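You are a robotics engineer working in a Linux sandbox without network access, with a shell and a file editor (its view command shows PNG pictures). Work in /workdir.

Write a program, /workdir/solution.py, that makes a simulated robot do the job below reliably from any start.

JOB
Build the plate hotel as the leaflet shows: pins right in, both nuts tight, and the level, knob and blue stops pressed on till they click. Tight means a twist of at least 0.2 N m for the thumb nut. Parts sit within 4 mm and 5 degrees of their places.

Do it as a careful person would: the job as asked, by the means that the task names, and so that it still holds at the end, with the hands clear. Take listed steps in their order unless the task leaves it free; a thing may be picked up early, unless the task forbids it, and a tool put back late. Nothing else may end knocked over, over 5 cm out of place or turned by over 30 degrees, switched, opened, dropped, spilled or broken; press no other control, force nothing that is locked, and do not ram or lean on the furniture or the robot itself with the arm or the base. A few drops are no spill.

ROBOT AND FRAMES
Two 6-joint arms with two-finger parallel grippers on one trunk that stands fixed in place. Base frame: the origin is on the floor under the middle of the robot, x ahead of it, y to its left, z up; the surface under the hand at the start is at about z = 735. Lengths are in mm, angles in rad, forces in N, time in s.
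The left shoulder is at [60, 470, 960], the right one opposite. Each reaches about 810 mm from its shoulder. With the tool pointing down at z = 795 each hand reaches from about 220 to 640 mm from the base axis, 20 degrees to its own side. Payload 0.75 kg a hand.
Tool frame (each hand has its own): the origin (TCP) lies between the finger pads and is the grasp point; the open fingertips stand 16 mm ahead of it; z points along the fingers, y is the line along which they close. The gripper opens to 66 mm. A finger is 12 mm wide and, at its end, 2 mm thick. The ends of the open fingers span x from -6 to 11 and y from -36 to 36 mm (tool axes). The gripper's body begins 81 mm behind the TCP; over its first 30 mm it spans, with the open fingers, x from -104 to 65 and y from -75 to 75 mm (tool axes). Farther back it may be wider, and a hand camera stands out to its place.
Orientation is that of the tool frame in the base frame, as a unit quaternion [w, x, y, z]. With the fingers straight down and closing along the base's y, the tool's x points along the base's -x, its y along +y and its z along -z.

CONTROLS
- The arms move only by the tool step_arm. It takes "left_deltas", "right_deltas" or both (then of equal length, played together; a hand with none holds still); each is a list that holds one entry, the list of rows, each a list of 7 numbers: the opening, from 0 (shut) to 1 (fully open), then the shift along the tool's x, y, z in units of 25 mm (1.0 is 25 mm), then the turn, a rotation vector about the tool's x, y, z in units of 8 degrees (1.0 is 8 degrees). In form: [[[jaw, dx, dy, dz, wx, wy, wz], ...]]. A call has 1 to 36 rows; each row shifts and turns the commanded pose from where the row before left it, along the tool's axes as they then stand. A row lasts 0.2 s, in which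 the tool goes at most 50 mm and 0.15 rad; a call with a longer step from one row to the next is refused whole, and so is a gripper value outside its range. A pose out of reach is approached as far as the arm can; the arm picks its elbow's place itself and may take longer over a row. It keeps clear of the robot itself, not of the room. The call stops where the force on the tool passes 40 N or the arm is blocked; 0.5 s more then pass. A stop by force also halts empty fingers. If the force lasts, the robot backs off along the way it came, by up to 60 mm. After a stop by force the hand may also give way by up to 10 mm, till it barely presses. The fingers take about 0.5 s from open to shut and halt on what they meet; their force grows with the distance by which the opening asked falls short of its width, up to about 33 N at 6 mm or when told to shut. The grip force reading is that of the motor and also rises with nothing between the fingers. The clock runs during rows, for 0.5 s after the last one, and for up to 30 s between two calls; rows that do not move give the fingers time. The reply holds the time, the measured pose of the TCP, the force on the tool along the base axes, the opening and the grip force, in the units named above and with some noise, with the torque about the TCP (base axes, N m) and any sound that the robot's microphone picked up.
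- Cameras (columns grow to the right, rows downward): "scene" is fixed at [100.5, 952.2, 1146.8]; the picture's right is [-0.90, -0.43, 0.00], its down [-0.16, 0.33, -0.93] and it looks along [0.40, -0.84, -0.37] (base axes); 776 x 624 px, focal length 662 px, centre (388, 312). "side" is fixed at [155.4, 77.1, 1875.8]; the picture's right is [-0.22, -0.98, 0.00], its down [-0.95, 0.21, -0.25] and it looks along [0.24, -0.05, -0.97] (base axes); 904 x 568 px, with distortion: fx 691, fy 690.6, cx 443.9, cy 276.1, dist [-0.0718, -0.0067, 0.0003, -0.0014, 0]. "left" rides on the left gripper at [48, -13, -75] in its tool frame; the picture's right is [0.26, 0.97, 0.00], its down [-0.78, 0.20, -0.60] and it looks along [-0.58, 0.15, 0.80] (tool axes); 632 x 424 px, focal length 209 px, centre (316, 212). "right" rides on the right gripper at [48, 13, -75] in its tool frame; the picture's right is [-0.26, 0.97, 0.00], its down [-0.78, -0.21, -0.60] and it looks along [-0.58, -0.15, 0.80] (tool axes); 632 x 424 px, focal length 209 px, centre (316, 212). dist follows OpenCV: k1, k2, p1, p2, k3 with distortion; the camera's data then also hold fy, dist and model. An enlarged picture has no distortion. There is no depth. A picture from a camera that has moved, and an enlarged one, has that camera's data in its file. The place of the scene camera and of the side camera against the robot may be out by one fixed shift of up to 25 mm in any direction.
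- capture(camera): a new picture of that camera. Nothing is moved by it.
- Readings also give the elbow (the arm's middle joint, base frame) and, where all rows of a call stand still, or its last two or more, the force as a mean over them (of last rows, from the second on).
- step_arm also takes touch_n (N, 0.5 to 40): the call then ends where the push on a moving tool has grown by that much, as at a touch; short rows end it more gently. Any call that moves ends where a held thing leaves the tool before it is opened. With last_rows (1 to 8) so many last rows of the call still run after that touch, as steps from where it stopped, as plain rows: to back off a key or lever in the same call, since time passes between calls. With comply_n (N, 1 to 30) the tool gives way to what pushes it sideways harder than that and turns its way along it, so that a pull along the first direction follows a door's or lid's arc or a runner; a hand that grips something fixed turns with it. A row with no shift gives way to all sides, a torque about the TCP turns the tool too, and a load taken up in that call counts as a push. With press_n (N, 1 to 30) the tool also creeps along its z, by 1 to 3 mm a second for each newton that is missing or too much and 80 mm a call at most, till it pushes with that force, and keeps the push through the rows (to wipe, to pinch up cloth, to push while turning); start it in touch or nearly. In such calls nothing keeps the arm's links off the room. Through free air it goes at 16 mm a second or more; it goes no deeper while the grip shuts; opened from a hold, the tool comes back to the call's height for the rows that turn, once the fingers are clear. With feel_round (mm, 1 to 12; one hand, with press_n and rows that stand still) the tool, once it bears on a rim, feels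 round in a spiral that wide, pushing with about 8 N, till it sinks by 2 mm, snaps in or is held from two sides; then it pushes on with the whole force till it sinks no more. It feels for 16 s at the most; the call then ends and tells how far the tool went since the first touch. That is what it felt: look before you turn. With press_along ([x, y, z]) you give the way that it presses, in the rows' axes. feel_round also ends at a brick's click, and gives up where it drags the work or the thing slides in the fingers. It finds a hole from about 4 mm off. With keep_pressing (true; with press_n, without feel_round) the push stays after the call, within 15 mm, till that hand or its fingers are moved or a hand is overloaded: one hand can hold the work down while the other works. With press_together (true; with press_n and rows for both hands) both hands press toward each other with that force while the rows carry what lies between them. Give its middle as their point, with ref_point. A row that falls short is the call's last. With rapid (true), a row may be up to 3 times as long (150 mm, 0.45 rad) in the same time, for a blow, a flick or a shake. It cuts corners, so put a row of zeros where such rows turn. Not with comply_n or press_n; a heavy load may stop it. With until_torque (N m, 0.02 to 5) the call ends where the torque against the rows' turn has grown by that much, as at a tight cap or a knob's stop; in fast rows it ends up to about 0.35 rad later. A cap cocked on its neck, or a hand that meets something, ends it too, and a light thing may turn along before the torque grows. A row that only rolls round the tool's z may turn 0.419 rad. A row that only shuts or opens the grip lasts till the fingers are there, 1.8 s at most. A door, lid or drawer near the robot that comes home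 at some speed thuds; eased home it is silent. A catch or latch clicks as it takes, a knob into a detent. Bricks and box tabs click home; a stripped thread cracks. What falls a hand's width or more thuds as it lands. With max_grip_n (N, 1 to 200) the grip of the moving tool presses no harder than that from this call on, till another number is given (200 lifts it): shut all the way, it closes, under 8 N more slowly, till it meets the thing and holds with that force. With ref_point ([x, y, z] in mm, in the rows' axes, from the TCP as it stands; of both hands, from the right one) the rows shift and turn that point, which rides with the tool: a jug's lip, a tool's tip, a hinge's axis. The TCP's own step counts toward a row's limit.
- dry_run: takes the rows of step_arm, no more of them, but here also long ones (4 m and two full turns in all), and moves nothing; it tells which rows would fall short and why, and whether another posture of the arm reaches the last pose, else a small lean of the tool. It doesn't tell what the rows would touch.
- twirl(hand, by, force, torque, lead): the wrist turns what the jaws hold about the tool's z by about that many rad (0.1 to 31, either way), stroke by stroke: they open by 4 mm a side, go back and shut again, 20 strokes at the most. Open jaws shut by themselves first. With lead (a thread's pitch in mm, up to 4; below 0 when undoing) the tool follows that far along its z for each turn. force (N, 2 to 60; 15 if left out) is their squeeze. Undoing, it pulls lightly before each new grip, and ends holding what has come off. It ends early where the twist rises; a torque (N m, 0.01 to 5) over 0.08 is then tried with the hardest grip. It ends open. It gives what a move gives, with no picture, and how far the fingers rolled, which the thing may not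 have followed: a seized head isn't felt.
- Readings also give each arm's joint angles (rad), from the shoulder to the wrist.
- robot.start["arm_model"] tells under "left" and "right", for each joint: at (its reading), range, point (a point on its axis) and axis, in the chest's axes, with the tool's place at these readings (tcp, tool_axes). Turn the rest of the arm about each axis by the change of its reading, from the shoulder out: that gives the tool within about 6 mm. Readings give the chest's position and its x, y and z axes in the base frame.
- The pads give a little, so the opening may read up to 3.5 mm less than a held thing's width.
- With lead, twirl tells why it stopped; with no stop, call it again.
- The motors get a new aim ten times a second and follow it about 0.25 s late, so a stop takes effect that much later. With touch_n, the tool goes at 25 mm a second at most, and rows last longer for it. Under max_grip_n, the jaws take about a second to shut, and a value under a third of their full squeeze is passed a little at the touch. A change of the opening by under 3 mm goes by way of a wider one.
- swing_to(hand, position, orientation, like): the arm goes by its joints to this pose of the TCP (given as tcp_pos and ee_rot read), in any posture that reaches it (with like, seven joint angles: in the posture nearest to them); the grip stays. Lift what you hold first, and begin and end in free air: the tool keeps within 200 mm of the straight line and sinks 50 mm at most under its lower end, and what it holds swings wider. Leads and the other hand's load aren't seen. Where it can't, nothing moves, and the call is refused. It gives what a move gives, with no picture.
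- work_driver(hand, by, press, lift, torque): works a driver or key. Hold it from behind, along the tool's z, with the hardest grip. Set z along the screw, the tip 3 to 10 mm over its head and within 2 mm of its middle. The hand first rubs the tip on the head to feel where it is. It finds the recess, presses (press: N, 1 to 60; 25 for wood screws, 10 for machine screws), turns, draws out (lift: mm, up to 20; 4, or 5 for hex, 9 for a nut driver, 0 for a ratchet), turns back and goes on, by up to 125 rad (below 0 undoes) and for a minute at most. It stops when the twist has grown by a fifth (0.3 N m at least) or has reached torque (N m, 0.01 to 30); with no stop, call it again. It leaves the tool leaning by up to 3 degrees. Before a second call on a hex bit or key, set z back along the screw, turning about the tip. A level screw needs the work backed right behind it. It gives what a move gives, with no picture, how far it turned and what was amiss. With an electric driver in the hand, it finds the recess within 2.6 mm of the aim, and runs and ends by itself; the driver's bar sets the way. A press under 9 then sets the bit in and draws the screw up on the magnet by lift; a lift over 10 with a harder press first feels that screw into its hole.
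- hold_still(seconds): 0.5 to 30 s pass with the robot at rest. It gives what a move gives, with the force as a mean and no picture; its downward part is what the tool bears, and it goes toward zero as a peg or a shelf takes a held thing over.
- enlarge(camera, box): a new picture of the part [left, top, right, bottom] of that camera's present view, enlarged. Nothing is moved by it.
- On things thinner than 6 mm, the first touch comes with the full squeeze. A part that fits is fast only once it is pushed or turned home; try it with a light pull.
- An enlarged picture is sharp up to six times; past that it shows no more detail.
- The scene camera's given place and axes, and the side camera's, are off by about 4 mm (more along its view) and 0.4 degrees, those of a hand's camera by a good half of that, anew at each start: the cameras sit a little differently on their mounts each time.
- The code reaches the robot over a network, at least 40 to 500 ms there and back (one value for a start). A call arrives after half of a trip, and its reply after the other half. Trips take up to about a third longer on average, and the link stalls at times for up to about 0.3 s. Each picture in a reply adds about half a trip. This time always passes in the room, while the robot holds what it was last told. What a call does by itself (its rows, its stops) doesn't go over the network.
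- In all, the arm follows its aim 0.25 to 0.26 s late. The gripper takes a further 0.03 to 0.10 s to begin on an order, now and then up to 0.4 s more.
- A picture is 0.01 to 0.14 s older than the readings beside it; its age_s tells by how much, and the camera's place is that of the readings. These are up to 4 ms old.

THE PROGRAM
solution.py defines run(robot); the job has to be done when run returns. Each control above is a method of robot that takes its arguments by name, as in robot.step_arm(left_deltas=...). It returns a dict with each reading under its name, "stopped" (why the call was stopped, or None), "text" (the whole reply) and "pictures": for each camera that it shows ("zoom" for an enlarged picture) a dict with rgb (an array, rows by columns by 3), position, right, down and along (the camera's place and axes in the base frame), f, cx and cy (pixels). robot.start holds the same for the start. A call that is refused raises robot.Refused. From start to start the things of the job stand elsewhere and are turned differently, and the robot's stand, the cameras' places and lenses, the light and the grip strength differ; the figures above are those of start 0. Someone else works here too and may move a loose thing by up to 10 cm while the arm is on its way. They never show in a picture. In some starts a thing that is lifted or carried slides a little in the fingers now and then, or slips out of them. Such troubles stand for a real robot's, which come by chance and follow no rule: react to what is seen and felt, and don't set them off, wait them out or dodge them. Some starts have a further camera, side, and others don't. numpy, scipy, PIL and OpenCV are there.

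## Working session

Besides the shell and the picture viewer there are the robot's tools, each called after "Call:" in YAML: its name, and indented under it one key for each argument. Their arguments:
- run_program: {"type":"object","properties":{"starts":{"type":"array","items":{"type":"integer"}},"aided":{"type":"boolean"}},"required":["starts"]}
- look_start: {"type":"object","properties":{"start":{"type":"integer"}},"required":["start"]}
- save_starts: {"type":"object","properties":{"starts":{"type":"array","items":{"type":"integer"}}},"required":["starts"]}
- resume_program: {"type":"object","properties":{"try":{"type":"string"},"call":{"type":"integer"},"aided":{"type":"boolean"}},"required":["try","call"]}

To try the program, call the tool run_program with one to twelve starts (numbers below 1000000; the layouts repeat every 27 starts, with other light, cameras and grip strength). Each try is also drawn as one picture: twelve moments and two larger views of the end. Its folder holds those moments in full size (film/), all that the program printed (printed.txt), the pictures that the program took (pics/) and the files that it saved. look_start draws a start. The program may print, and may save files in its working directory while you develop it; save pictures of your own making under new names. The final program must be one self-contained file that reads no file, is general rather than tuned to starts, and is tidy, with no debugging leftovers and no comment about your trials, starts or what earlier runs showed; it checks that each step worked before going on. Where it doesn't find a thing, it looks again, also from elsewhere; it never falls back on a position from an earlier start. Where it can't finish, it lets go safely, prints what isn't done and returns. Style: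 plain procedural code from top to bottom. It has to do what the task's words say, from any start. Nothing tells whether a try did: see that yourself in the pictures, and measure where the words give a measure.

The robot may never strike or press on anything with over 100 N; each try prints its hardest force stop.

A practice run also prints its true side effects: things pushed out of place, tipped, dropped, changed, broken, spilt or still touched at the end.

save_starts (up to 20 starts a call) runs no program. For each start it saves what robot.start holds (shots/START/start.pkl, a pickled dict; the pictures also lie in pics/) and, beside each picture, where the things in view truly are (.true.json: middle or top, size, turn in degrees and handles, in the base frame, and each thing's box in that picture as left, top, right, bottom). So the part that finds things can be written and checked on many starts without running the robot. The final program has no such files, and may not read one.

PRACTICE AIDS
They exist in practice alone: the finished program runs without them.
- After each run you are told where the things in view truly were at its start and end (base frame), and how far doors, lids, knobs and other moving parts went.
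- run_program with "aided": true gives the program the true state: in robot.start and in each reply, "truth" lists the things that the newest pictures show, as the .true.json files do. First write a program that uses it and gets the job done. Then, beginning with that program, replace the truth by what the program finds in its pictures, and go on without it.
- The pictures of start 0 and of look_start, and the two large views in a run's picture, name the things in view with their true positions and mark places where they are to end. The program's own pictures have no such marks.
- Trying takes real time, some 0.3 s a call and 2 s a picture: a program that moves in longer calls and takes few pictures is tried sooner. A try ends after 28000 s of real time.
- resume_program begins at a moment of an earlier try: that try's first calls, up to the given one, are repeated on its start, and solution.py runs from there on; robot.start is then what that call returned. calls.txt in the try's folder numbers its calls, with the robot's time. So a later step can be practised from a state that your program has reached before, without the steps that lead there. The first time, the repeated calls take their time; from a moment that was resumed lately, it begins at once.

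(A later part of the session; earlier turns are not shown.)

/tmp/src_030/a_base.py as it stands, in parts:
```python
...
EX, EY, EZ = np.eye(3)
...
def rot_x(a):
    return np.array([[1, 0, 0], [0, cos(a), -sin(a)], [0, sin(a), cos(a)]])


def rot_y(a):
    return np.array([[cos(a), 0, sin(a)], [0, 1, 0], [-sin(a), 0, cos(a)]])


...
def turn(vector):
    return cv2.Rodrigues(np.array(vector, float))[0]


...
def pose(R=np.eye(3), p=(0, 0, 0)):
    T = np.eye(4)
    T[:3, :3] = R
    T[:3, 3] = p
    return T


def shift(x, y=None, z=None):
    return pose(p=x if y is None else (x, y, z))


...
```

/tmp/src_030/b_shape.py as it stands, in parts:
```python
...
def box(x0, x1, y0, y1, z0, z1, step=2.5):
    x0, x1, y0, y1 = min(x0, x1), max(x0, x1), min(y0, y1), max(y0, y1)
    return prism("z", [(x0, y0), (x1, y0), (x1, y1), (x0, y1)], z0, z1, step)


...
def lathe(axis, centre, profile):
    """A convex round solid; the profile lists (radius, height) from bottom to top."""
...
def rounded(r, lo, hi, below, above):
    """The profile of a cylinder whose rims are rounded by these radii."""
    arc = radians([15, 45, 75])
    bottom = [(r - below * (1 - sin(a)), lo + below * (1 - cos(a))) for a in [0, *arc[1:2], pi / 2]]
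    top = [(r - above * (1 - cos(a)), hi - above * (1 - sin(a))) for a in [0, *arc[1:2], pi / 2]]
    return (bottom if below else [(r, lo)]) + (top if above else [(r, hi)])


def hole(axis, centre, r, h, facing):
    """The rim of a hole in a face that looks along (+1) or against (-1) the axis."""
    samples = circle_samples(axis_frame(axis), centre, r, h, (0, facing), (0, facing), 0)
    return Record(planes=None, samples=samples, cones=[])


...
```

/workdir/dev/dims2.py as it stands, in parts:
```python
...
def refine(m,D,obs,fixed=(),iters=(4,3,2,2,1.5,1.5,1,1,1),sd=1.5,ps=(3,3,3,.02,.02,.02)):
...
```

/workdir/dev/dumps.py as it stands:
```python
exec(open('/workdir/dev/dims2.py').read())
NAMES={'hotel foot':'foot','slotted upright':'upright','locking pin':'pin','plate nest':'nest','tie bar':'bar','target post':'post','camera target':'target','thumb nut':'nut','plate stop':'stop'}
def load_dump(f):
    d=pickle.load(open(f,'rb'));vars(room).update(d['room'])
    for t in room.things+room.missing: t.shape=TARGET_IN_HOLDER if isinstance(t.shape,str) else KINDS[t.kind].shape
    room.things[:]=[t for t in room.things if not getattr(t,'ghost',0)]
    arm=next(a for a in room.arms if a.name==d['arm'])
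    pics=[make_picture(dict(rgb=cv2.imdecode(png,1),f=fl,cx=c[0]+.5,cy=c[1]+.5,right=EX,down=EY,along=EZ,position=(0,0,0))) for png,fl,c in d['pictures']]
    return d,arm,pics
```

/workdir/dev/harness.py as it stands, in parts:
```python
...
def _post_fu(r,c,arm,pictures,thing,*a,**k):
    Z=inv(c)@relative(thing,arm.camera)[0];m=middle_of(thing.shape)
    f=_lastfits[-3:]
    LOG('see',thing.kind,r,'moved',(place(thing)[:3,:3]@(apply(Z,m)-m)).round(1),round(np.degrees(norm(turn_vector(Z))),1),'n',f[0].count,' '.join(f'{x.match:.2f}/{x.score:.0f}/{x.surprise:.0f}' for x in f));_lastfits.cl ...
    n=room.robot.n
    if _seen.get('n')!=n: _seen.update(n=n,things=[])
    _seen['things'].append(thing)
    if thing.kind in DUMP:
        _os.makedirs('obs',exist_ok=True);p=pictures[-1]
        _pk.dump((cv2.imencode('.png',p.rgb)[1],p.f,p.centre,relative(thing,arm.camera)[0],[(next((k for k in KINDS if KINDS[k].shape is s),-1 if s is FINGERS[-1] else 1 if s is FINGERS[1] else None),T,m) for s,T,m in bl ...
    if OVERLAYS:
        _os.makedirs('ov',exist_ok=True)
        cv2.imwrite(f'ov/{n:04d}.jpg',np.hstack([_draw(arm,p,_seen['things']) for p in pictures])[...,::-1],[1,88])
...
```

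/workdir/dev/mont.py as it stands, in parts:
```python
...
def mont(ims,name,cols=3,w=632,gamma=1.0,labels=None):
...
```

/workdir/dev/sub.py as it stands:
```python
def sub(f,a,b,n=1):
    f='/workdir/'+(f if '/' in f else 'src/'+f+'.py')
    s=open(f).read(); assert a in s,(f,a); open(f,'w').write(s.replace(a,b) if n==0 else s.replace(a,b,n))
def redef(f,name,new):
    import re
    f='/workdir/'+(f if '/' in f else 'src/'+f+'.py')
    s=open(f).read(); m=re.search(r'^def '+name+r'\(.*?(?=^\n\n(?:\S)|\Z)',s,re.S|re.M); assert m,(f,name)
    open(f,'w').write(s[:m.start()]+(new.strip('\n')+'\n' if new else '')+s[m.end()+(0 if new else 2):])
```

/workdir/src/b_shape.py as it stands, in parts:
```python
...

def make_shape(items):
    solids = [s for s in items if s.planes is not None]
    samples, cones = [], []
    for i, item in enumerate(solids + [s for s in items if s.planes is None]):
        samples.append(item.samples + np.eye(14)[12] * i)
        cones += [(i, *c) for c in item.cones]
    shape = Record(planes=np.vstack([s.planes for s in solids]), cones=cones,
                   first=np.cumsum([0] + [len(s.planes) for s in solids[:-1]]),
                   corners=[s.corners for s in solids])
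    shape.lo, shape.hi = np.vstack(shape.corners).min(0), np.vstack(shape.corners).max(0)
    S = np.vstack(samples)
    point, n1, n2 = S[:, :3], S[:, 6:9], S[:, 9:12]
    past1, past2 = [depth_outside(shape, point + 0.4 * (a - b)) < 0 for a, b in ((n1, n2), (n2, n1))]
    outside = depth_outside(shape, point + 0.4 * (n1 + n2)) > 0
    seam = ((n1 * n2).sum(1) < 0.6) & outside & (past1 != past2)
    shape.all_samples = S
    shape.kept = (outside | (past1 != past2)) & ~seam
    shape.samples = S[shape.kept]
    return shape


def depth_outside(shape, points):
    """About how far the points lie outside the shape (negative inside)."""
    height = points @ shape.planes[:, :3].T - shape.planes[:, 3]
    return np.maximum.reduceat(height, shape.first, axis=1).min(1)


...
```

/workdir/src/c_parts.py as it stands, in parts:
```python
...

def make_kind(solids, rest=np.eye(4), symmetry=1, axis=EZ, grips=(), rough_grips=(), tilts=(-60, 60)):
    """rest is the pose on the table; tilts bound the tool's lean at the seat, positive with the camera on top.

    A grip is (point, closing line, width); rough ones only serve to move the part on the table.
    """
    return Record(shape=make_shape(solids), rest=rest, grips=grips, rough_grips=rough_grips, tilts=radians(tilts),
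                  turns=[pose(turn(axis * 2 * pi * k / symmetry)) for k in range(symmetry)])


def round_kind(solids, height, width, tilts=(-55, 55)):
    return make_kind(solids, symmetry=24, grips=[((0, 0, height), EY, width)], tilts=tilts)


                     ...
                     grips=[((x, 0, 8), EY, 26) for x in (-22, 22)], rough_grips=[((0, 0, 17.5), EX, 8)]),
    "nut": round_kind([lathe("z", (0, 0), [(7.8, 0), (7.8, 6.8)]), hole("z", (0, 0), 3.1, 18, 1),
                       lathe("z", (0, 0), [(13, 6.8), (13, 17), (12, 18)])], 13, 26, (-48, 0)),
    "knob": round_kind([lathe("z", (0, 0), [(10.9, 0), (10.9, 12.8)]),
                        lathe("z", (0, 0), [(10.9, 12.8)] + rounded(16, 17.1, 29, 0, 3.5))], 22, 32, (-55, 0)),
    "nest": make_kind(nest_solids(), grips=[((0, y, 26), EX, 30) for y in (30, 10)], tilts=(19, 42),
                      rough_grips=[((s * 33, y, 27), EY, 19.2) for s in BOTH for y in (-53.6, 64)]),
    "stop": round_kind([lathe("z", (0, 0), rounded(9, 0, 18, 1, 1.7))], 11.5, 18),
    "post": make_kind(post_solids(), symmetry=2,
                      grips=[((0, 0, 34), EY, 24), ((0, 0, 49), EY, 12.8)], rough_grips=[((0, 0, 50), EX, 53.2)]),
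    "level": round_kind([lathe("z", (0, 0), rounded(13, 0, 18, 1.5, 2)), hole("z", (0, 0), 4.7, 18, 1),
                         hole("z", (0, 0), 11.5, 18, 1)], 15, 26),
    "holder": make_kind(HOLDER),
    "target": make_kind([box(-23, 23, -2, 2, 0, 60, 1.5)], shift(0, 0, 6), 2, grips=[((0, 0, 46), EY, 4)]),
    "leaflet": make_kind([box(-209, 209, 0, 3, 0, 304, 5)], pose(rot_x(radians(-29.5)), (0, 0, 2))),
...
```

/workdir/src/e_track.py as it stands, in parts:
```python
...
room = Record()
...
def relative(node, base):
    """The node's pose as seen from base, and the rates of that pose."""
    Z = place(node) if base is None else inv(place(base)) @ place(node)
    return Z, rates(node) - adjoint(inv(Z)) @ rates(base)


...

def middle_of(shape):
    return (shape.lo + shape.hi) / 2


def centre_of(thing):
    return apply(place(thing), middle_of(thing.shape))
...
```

View /workdir/v/a.png

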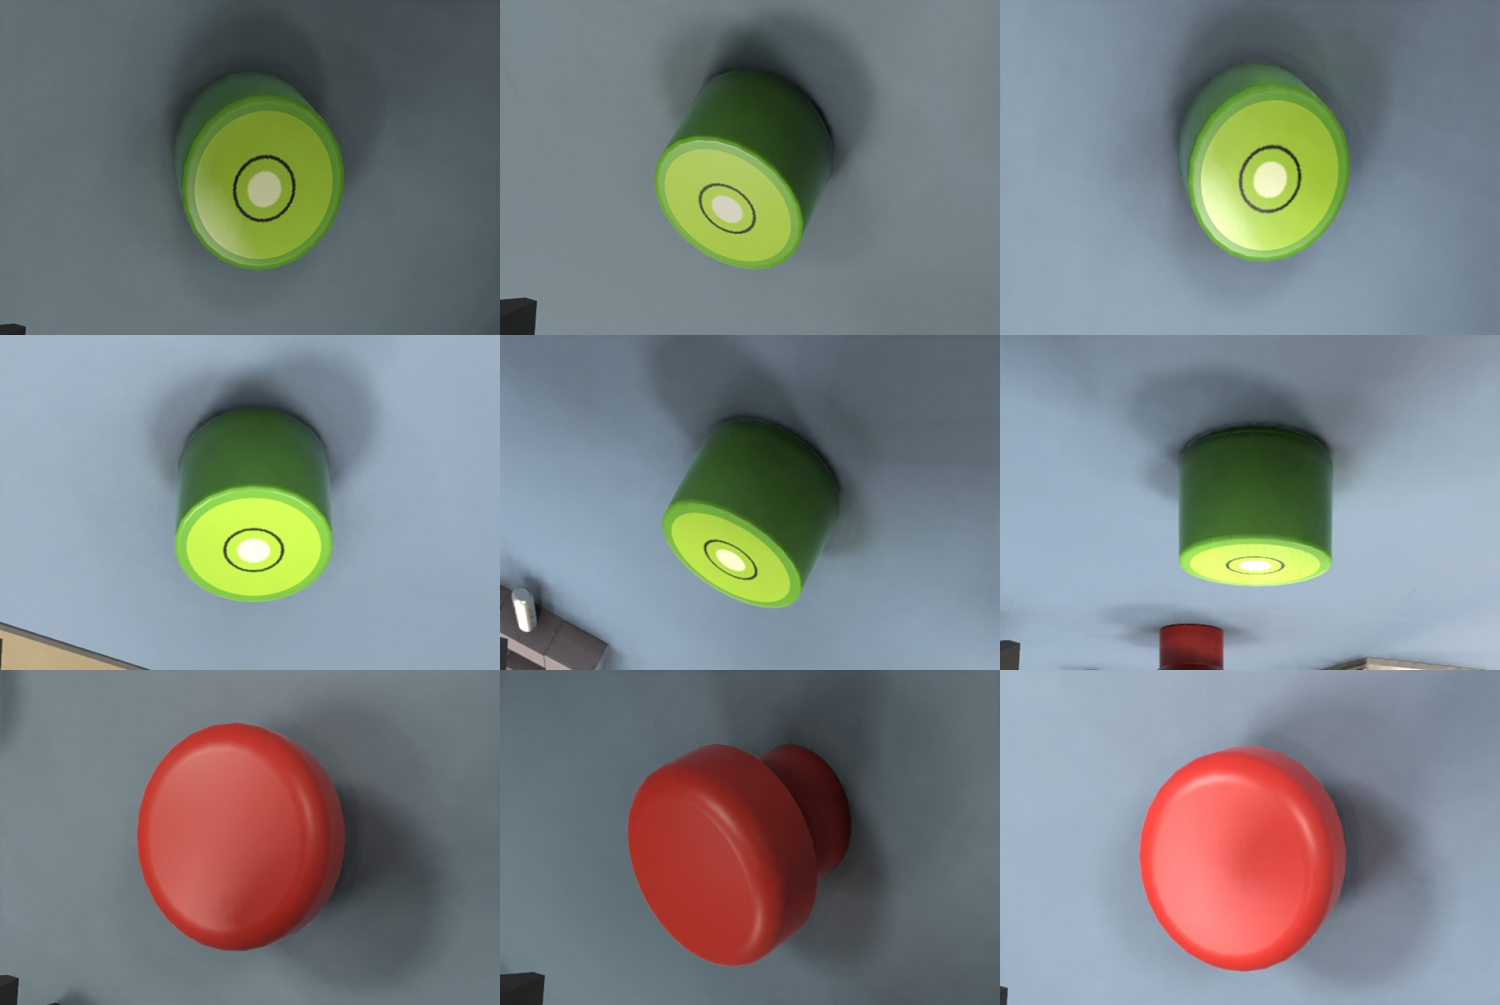

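```bash
cd /workdir; cat > /tmp/a.py <<'E'
exec(open('/workdir/dev/dumps.py').read())
def obs_of(kind):
    obs=[]
    for f in sorted(glob.glob(f'runs/032_*/dumps/*geo_{kind}*')):
        d,arm,pics=load_dump(f);t=pickle.load(open(f,'rb'))['part'];part=room.things[t]
        obs.append((pics[-1],relative(part,arm.camera)[0],()))
    return obs
obs=obs_of('level');print(len(obs))
m=lambda D:[lathe("z", (0, 0), rounded(13, 0, D.h, D.b, D.a)), hole("z", (0, 0), D.r1, D.h1, 1),hole("z", (0, 0), D.r0, D.h1, 1),hole("z", (0, 0), D.r3, D.h1, 1),hole("z", (0, 0), D.r2, D.h2, 1)]
ims=refine(m,dict(h=18,b=1.5,a=2,r1=4.9,r0=4.4,r3=2.6,h1=18,r2=11.3,h2=18),obs,ps=(3,3,3,.01,.01,.01),iters=(2,2,1.5,1,1,.7,.5,.5,.4,.4))
mont(ims[:6],'v/a.png',cols=3,w=632)
E
python /tmp/a.py | cut -c1-250
```

```text
16
h=17.4(0.1) b=2.3(0.1) a=-0.0(0.0) r1=4.5(0.0) r0=4.5(0.0) r3=2.7(0.0) h1=17.7(0.1) r2=11.1(0.0) h2=17.7(0.1) [0.95 0.93 0.92 0.9  0.92 0.89 0.91 0.92 0.94 0.89 0.93 0.91 0.9  0.89 0.97 0.91]
  moved [ 0.25  0.11 -0.61  0.    0.   -0.  ]
  moved [-0.    0.17 -0.67 -0.   -0.    0.  ]
  moved [ 0.3   0.14 -0.76 -0.   -0.    0.  ]
  moved [ 0.04 -0.   -0.52 -0.   -0.    0.  ]
  moved [ 0.55 -1.03 -0.64  0.   -0.   -0.  ]
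  moved [ 0.98 -0.66 -0.25  0.   -0.    0.  ]
  moved [-0.09  0.   -0.78  0.   -0.01  0.  ]
  moved [-0.3  -0.27 -0.04 -0.    0.    0.  ]
  moved [-0.28 -0.13 -0.72 -0.    0.   -0.  ]
  moved [-0.15 -0.03 -0.37 -0.    0.    0.  ]
  moved [ 0.16 -0.13 -0.74 -0.    0.    0.  ]
  moved [ 0.02  0.   -0.54 -0.   -0.    0.  ]
  moved [ 0.09 -0.31 -0.22  0.01 -0.    0.  ]
  moved [-0.03 -0.61 -0.04  0.   -0.    0.  ]
  moved [ 0.25  0.19 -0.81  0.01 -0.   -0.  ]
  moved [-0.01  0.05 -0.57 -0.   -0.   -0.  ]
```

View /workdir/v/a.png

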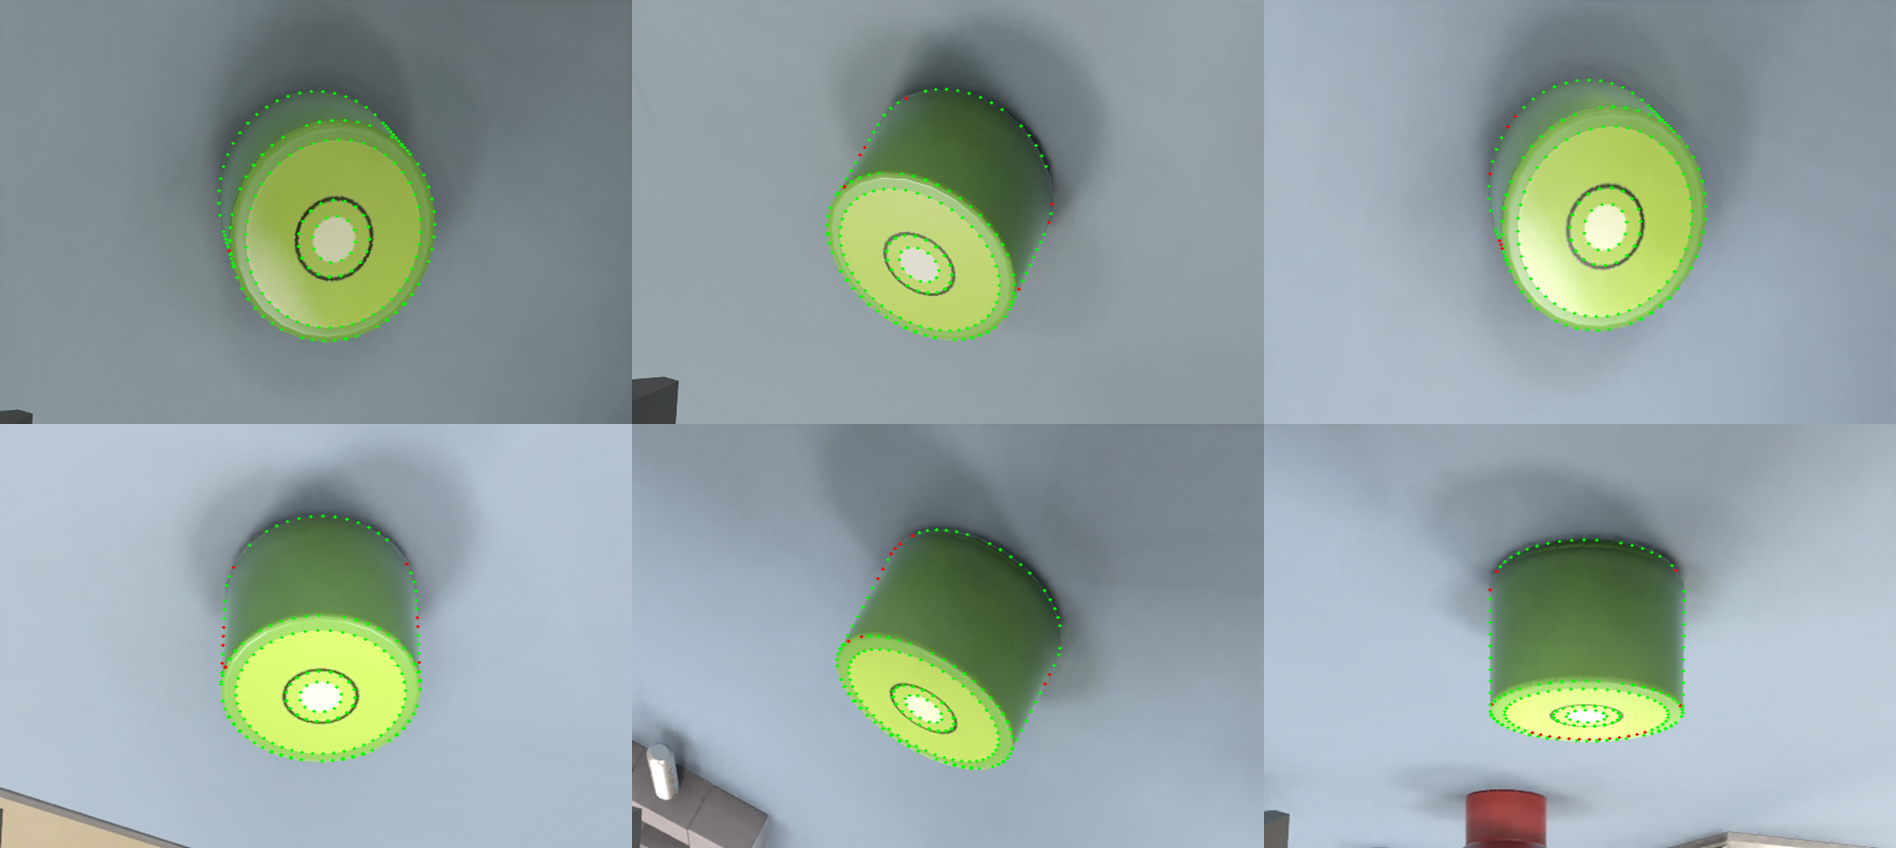

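```bash
cd /workdir; cat > /tmp/a.py <<'E'
exec(open('/workdir/dev/dumps.py').read())
import collections
cases=collections.defaultdict(list)
for run in sorted(glob.glob('runs/03[23]_*')):
    fs=sorted(glob.glob(run+'/dumps/*drop_*'))
    for f in fs:
        d=pickle.load(open(f,'rb'));kind=f.split('_')[-1][:-4]
        if cases[kind] and norm(cases[kind][-1]['at']-d['at'])<1e-6: cases[kind][-1]['files'].append(f)
        else: cases[kind].append(dict(at=d['at'],files=[f],truth=d['truth']))
for kind,L in cases.items():
    out=[]
    for c in L:
        ts=[t for t in c['truth'] if NAMES[t['name']]==kind]
        t=min(ts,key=lambda t:norm(np.array(t['centre'][:2])-c['at'][:2])) if ts else None
        c['true']=t
        out.append(f"h{c['at'][2]-735:.0f}"+(f":d{norm(np.array(t['centre'][:2])-c['at'][:2]):.0f},z{t['centre'][2]-735:.0f},t{t['tilt']}" if t else ''))
    print(kind,' '.join(out))
pickle.dump(dict(cases),open('data/cases.pkl','wb'))
ims=[];lab=[]
for kind in ('knob','level','post'):
    for c in cases[kind]:
        d,arm,pics=load_dump(c['files'][0]);ims.append(np.hstack([pics[0].rgb[:,:517],pics[1].rgb]));lab.append(kind+c['files'][0][14:16])
mont(ims,'v/a.png',cols=3,w=640,labels=lab)
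E
python /tmp/a.py | cut -c1-600
```

```text
upright h55:d7,z12,t90 h56:d3,z12,t90 h111:d42,z12,t90 h58:d2,z12,t90 h58:d6,z12,t90 h57:d11,z12,t90 h115:d52,z12,t90 h58:d7,z12,t90 h187:d48,z12,t90 h143:d64,z12,t90 h59:d5,z12,t90
pin h104:d58,z8,t90 h94:d108,z8,t90 h64:d26,z8,t90 h82:d9,z8,t90 h34:d62,z8,t90 h87:d62,z8,t90 h34:d8,z8,t90 h128:d169,z8,t90 h99:d8,z13,t98 h107:d121,z15,t85 h95:d20,z8,t90 h53:d5,z8,t90
bar h262:d86,z25,t0 h107:d102,z11,t0 h280:d85,z25,t0 h117:d27,z9,t130 h61:d7,z11,t0 h54:d0,z11,t0
nut h238:d65,z9,t180 h59:d3,z9,t0 h325:d70,z13,t90 h194:d127,z9,t0 h55:d7,z9,t0 h280:d144,z13,t90 h54:d16,z9,t0 h332:d119,z29,t141 h281:d42,z9,t180 h307:d71,z13,t90 h284:d54,z9,t180 h330:d86,z9,t180
knob h309 h326 h301 h86 h59 h247
nest h171:d80,z20,t0 h65:d3,z20,t0 h66:d3,z20,t0 h172:d91,z20,t0 h105:d36,z27,t5 h154:d111,z20,t0 h186:d49,z27,t5 h89:d54,z25,t3 h65:d13,z20,t0 h257:d57,z20,t0 h67:d11,z20,t0 h102:d58,z27,t5 h139:d16,z20,t0 h241:d61,z20,t0 h207:d58,z20,t0 h114:d16,z27,t5 h66:d9,z20,t0 h169:d100,z20,t0 h54:d7,z20,t0 h78:d38,z20,t0 h161:d111,z27,t5 h211:d50,z27,t5 h49:d47,z20,t0
stop h192:d469,z9,t0 h208:d12,z23,t0 h56:d452,z23,t0 h174:d112,z23,t88 h242:d167,z23,t88 h149:d97,z9,t0 h246:d174,z23,t88 h251:d91,z23,t0 h55:d326,z23,t0 h332:d110,z23,t0 h211:d113,z23,t88 h139:d25,z23,t88 h149:d96,z23,t88 h251:d137,z23,t88 h56:d267,z9,t88 h56:d5,z9,t0 h211:d430,z9,t0 h211:d2,z42,t5 h210:d124,z42,t5 h174:d193,z26,t146 h141:d143,z26,t146 h55:d2,z9,t0 h57:d144,z26,t146
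post h75:d1,z29,t0 h89:d54,z22,t73 h129:d137,z29,t180 h117:d114,z18,t89 h119:d69,z29,t0 h92:d174,z15,t90
level h120 h59 h54 h54 h59 h56
target h130:d100,z30,t0 h128:d102,z2,t90 h146:d68,z2,t90 h164:d192,z2,t90 h154:d107,z2,t90 h82:d3,z36,t0
```

View /workdir/v/a.png

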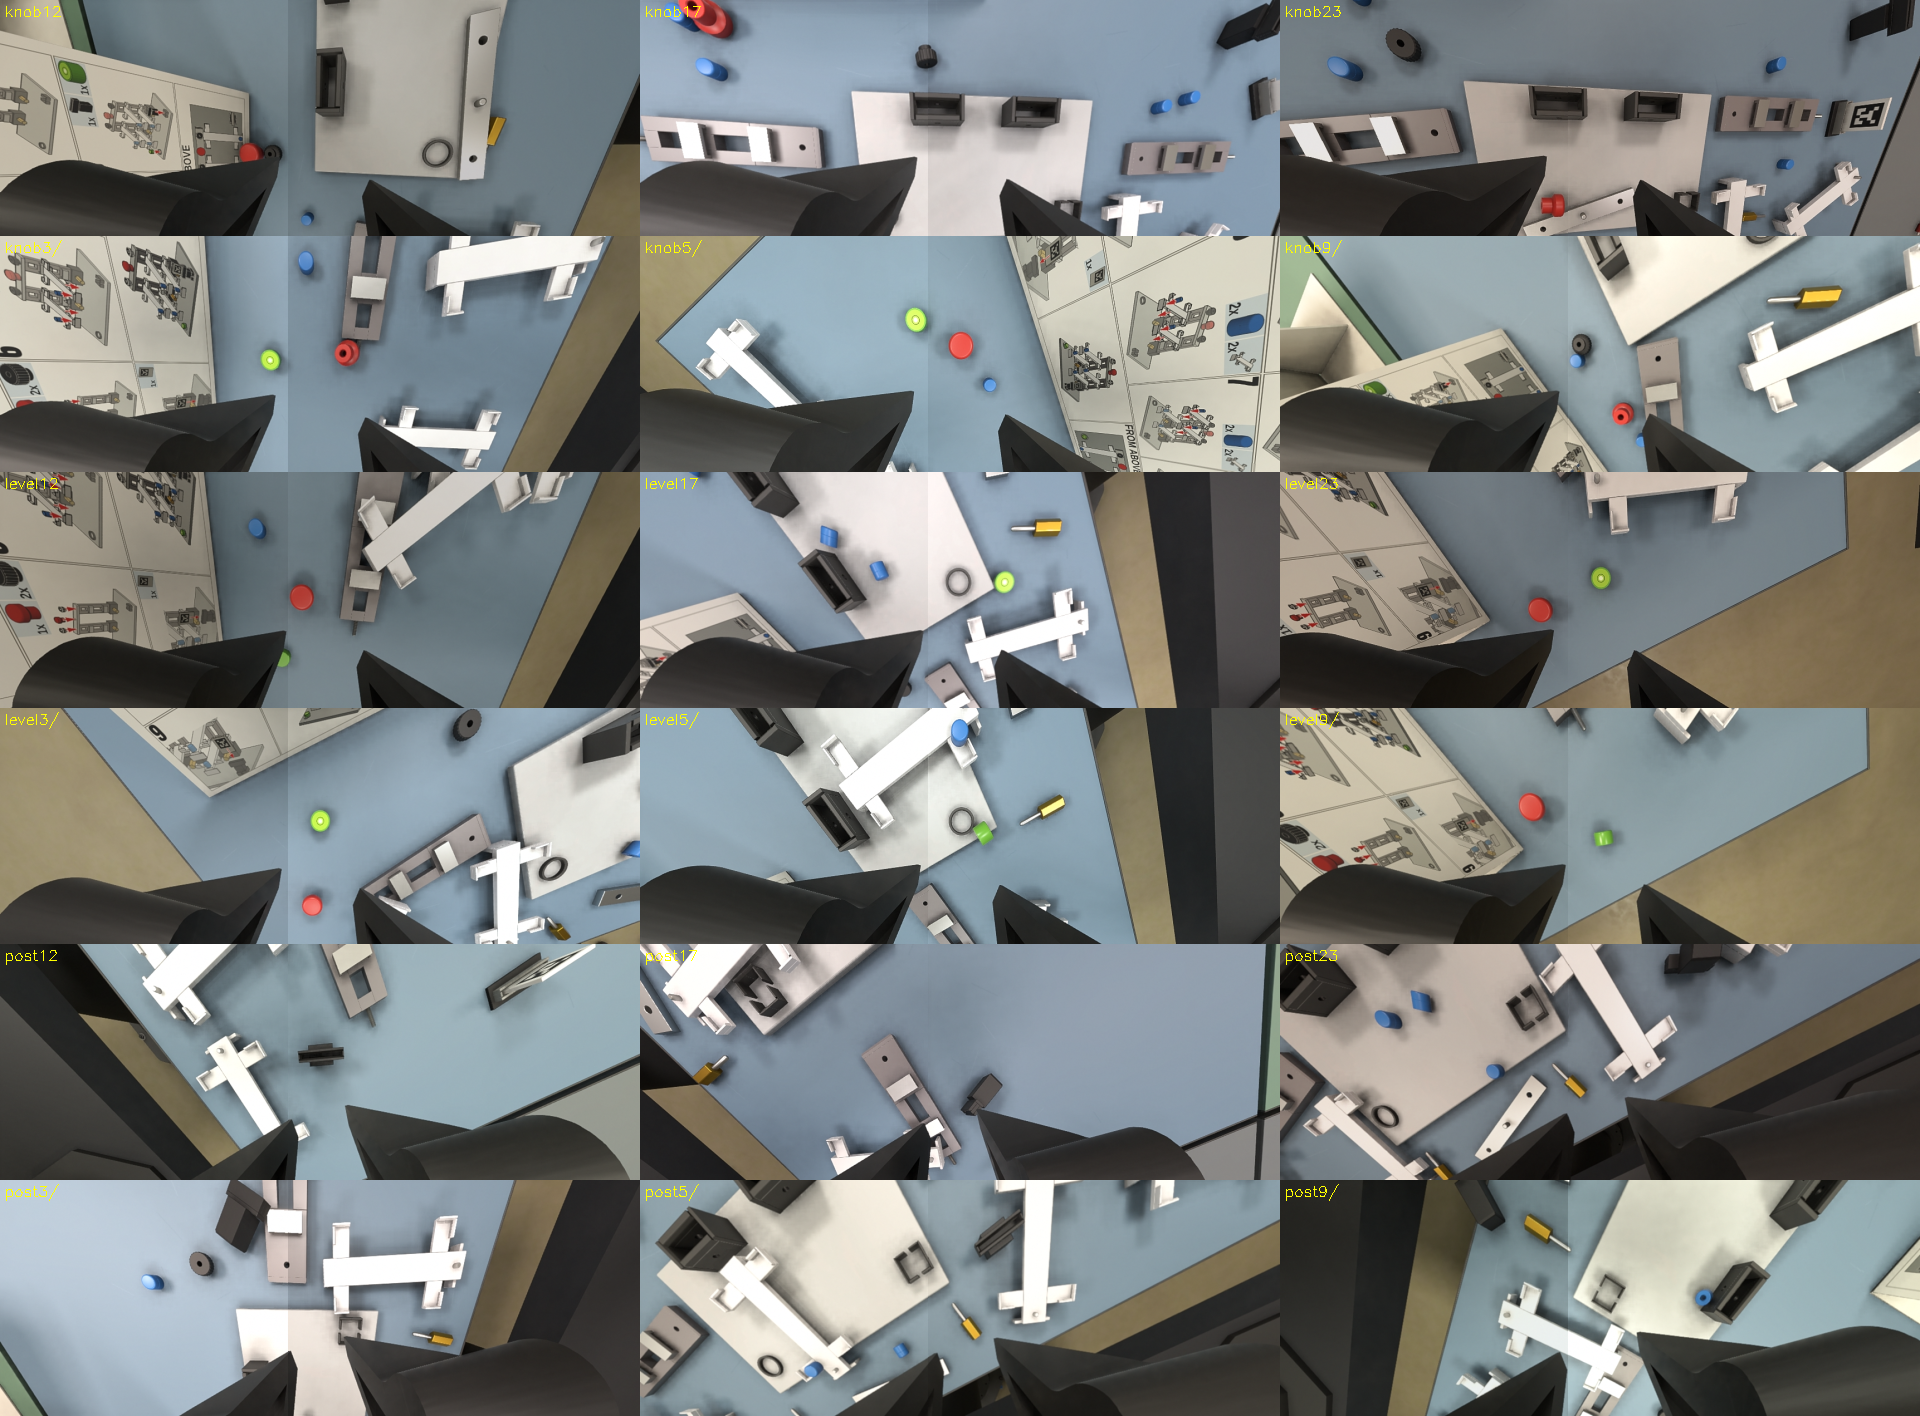

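```bash
cd /workdir; cp -r src /tmp/src_031; cat dev/draw.py dev/sub.py; cat > /tmp/a.py <<'E'
exec(open('/workdir/dev/dumps.py').read())
cases=pickle.load(open('data/cases.pkl','rb'))
ims=[];lab=[]
for kind,sel in (('target',range(6)),('bar',[0,2,3]),('nest',[4,6,7,11,15,20])):
    for i in sel:
        c=cases[kind][i]
        d,arm,pics=load_dump(c['files'][-1]);ims.append(np.hstack([pics[0].rgb[:,:517],pics[1].rgb]));lab.append(kind+str(i))
mont(ims,'v/a.png',cols=3,w=640,labels=lab)
E
python /tmp/a.py
```

```text
def draw(pictures,groups,k=0,s=2,gamma=0.7):
    p=pictures[k]
    im=cv2.resize((255*(p.rgb/255.)**gamma).astype(np.uint8),None,fx=s,fy=s,interpolation=cv2.INTER_CUBIC)
    for g in groups:
        bodies,T=g[:2];bl=g[2] if len(g)>2 else ()
        S=edges_in_view([p],bodies,T,bl)
        if not len(S): continue
        J,miss,w,us=edge_equations([p],S,T,1)
        uv=(project(p,apply(T,S[:,:3]))+0.5)*s-0.5
        for u,ww in zip(uv,w): cv2.circle(im,(int(u[0]*8),int(u[1]*8)),8,(0,255,0) if ww>0.4 else (255,0,0),-1,cv2.LINE_AA,3)
    return im
def sub(f,a,b,n=1):
    f='/workdir/'+(f if '/' in f else 'src/'+f+'.py')
    s=open(f).read(); assert a in s,(f,a); open(f,'w').write(s.replace(a,b) if n==0 else s.replace(a,b,n))
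def redef(f,name,new):
    import re
    f='/workdir/'+(f if '/' in f else 'src/'+f+'.py')
    s=open(f).read(); m=re.search(r'^def '+name+r'\(.*?(?=^\n\n(?:\S)|\Z)',s,re.S|re.M); assert m,(f,name)
    open(f,'w').write(s[:m.start()]+(new.strip('\n')+'\n' if new else '')+s[m.end()+(0 if new else 2):])
```

View /workdir/v/a.png

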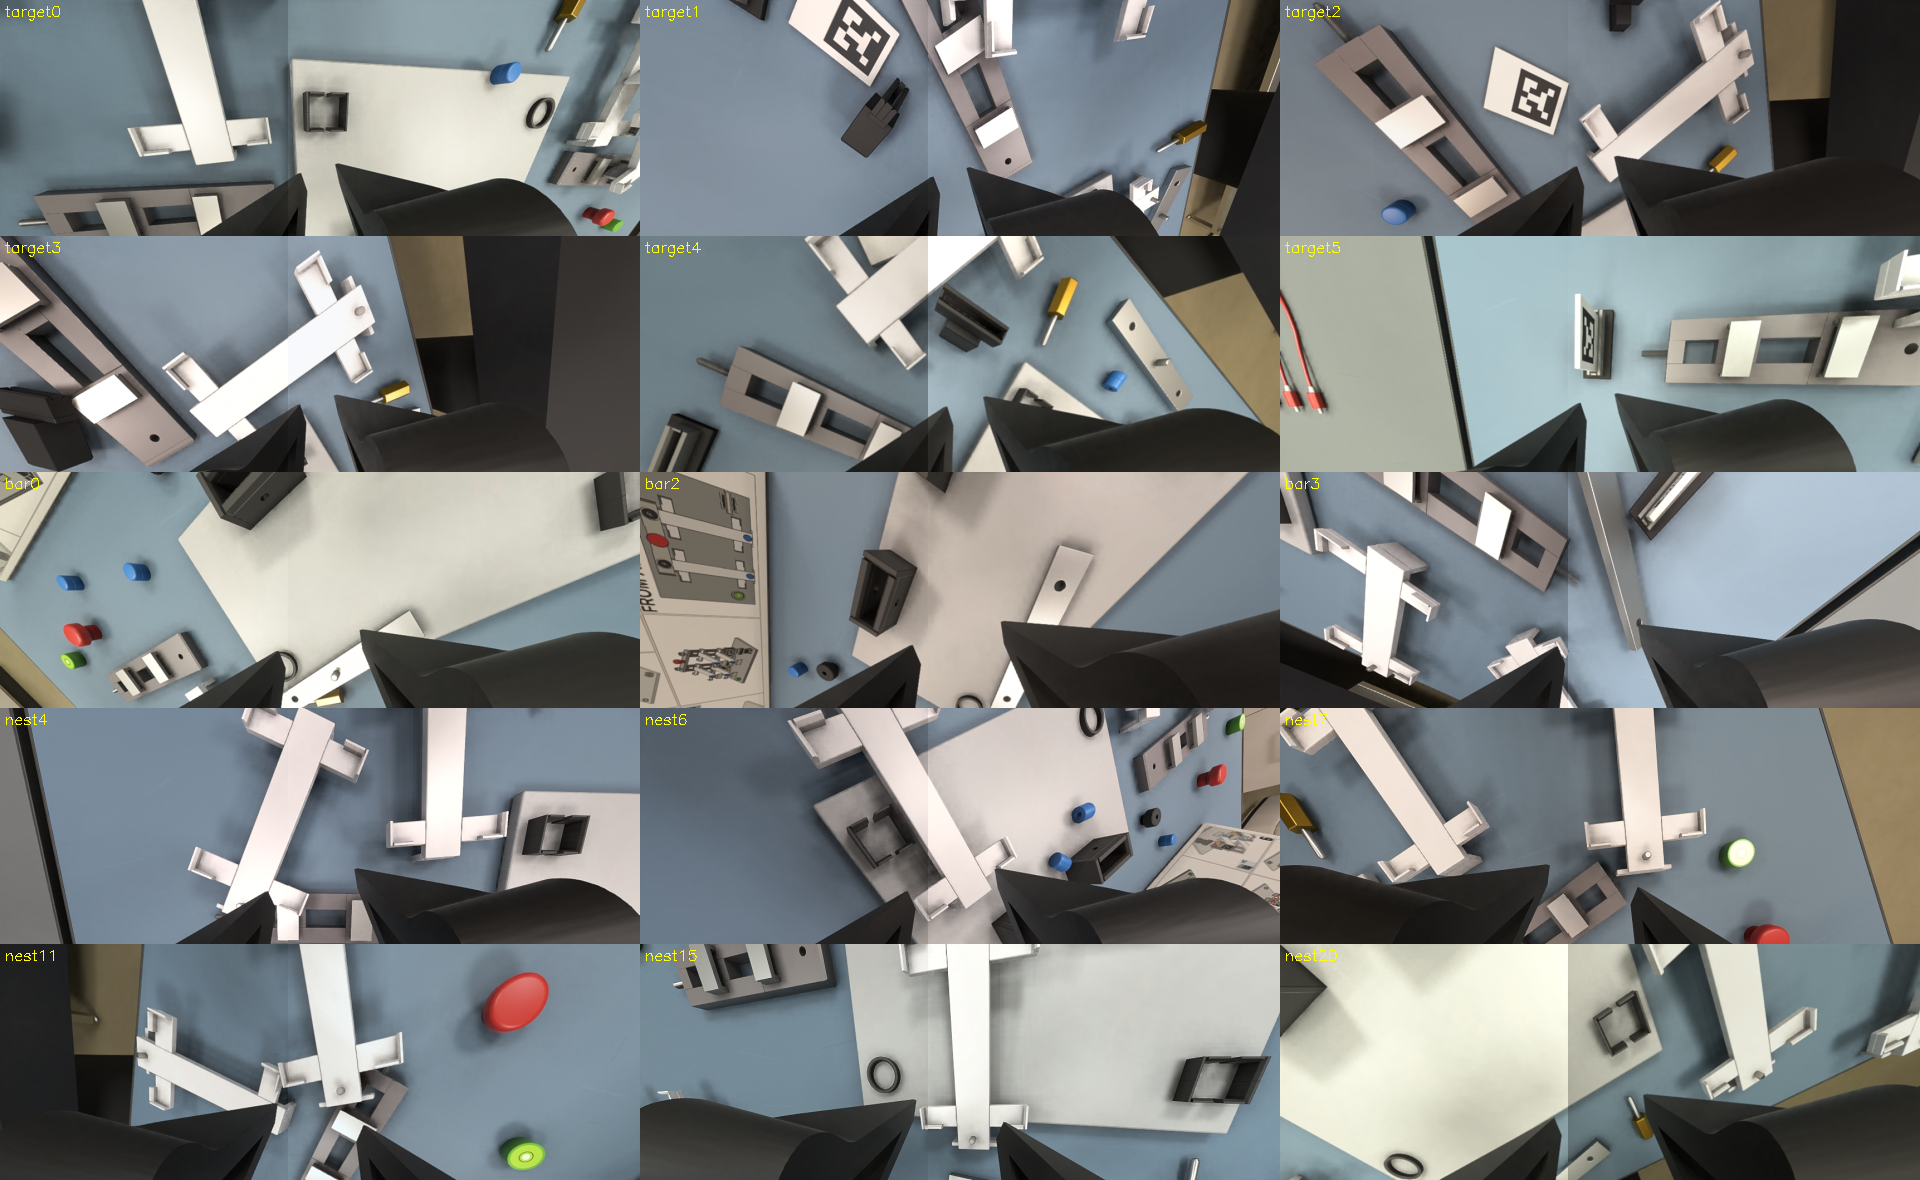

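```bash
cd /workdir; python - <<'E'
exec(open('/workdir/dev/sub.py').read())
redef('e_track','middle_of','')
sub('b_shape','def depth_outside(','''def middle_of(shape):
    return (shape.lo + shape.hi) / 2


def depth_outside(''')
sub('b_shape','def make_shape(','''def print_on(solid):
    """The solid's edges as mere lines on the face of another."""
    return Record(planes=None, samples=solid.samples, cones=[])


def make_shape(''')
redef('c_parts','make_kind','''
def make_kind(solids, rest=np.eye(4), symmetry=1, axis=EZ, grips=(), rough_grips=(), tilts=(-60, 60), falls=()):
    """rest is the pose on the table, and falls are the turns by which the part may lie otherwise.

    A grip is (point, closing line, width); rough ones only serve to move the part on the table.
    tilts bound the tool's lean at the seat, positive with the camera on top.
    """
    shape = make_shape(solids)
    rests = [rest] + [pose(R, -np.r_[R[:2] @ middle_of(shape), (shape.samples[:, :3] @ R[2]).min()]) for R in falls]
    return Record(shape=shape, rest=rest, rests=rests, grips=grips, rough_grips=rough_grips, tilts=radians(tilts),
                  turns=[pose(turn(axis * 2 * pi * k / symmetry)) for k in range(symmetry)])
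''')
redef('c_parts','round_kind','''
def round_kind(solids, height, width, tilts=(-55, 55), side=90):
    return make_kind(solids, symmetry=24, grips=[((0, 0, height), EY, width)], tilts=tilts,
                     falls=[rot_y(-radians(side)), rot_y(pi)])
''')
sub('c_parts','''hole("z", (0, 0), 3.1, 18, 1),
                       lathe("z", (0, 0), [(13, 6.8), (13, 17), (12, 18)])], 13''','''lathe("z", (0, 0), [(13, 6.8), (13, 17), (12, 18)]),
                       hole("z", (0, 0), 3.1, 18, 1), hole("z", (0, 0), 3.1, 0, -1)], 13''')
sub('c_parts','''[(10.9, 0), (10.9, 12.8)]),
                        lathe("z", (0, 0), [(10.9, 12.8)] + rounded(16, 17.1, 29, 0, 3.5))], 22, 32, (-55, 0)),''','''[(10.9, 0), (10.9, 12.8)]), hole("z", (0, 0), 4.2, 0, -1),
                        lathe("z", (0, 0), [(10.9, 12.8)] + rounded(16, 17.1, 29, 0, 3.5))], 22, 32, (-55, 0), 82),''')
sub('c_parts','''rounded(9, 0, 18, 1, 1.7))], 11.5, 18),''','''rounded(9, 0, 18, 1, 1.7)), hole("z", (0, 0), 3.3, 0, -1)], 11.5, 18),''')
sub('c_parts','''rough_grips=[((0, 0, 50), EX, 53.2)]),''','''
                      rough_grips=[((0, 0, 50), EX, 53.2), ((0, 0, 22), EX, 30)],
                      falls=[rot_y(radians(-73)), rot_x(pi / 2), rot_y(pi)]),''')
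sub('c_parts','''12.8)], 
''','''12.8)],
''')
sub('c_parts','''rounded(13, 0, 18, 1.5, 2)), hole("z", (0, 0), 4.7, 18, 1),
                         hole("z", (0, 0), 11.5, 18, 1)], 15, 26),''','''rounded(13, 0, 18, 1.8, 1))]
                        + [hole("z", (0, 0), r, 18, 1) for r in (2.7, 11.1)], 16, 26),''')
sub('c_parts','''make_kind([box(-23, 23, -2, 2, 0, 60, 1.5)], shift(0, 0, 6), 2, grips=[((0, 0, 46), EY, 4)]),''','''make_kind([box(-23, 23, -2, 2, 0, 60, 1.5), print_on(box(-16, 16, -2, 2, 22, 54, 1.5))], shift(0, 0, 6), 2,
                        grips=[((0, 0, 46), EY, 4)], falls=[rot_x(pi / 2)]),''')
E
cat > /tmp/a.py <<'E'
exec(open('/workdir/dev/dumps.py').read())
cases=pickle.load(open('data/cases.pkl','rb'))
ims=[]
for i in (1,2):
    d,arm,pics=load_dump(cases['target'][i]['files'][-1]);ims.append(cv2.resize(pics[0].rgb[:300,150:600],None,fx=2,fy=2))
for i in (0,1):
    d,arm,pics=load_dump(cases['target'][[0,5][i]]['files'][0]);ims.append(np.hstack([pics[0].rgb[:,:517],pics[1].rgb]))
mont(ims,'v/a.png',cols=2,w=800)
E
python /tmp/a.py; ls runs/031_start36/ov | tail -12 | tr '\n' ' '
```

```text
0987.jpg 0990.jpg 0998.jpg 1003.jpg 1007.jpg 1011.jpg 1019.jpg 1022.jpg 1025.jpg 1030.jpg 1035.jpg 1039.jpg 
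```

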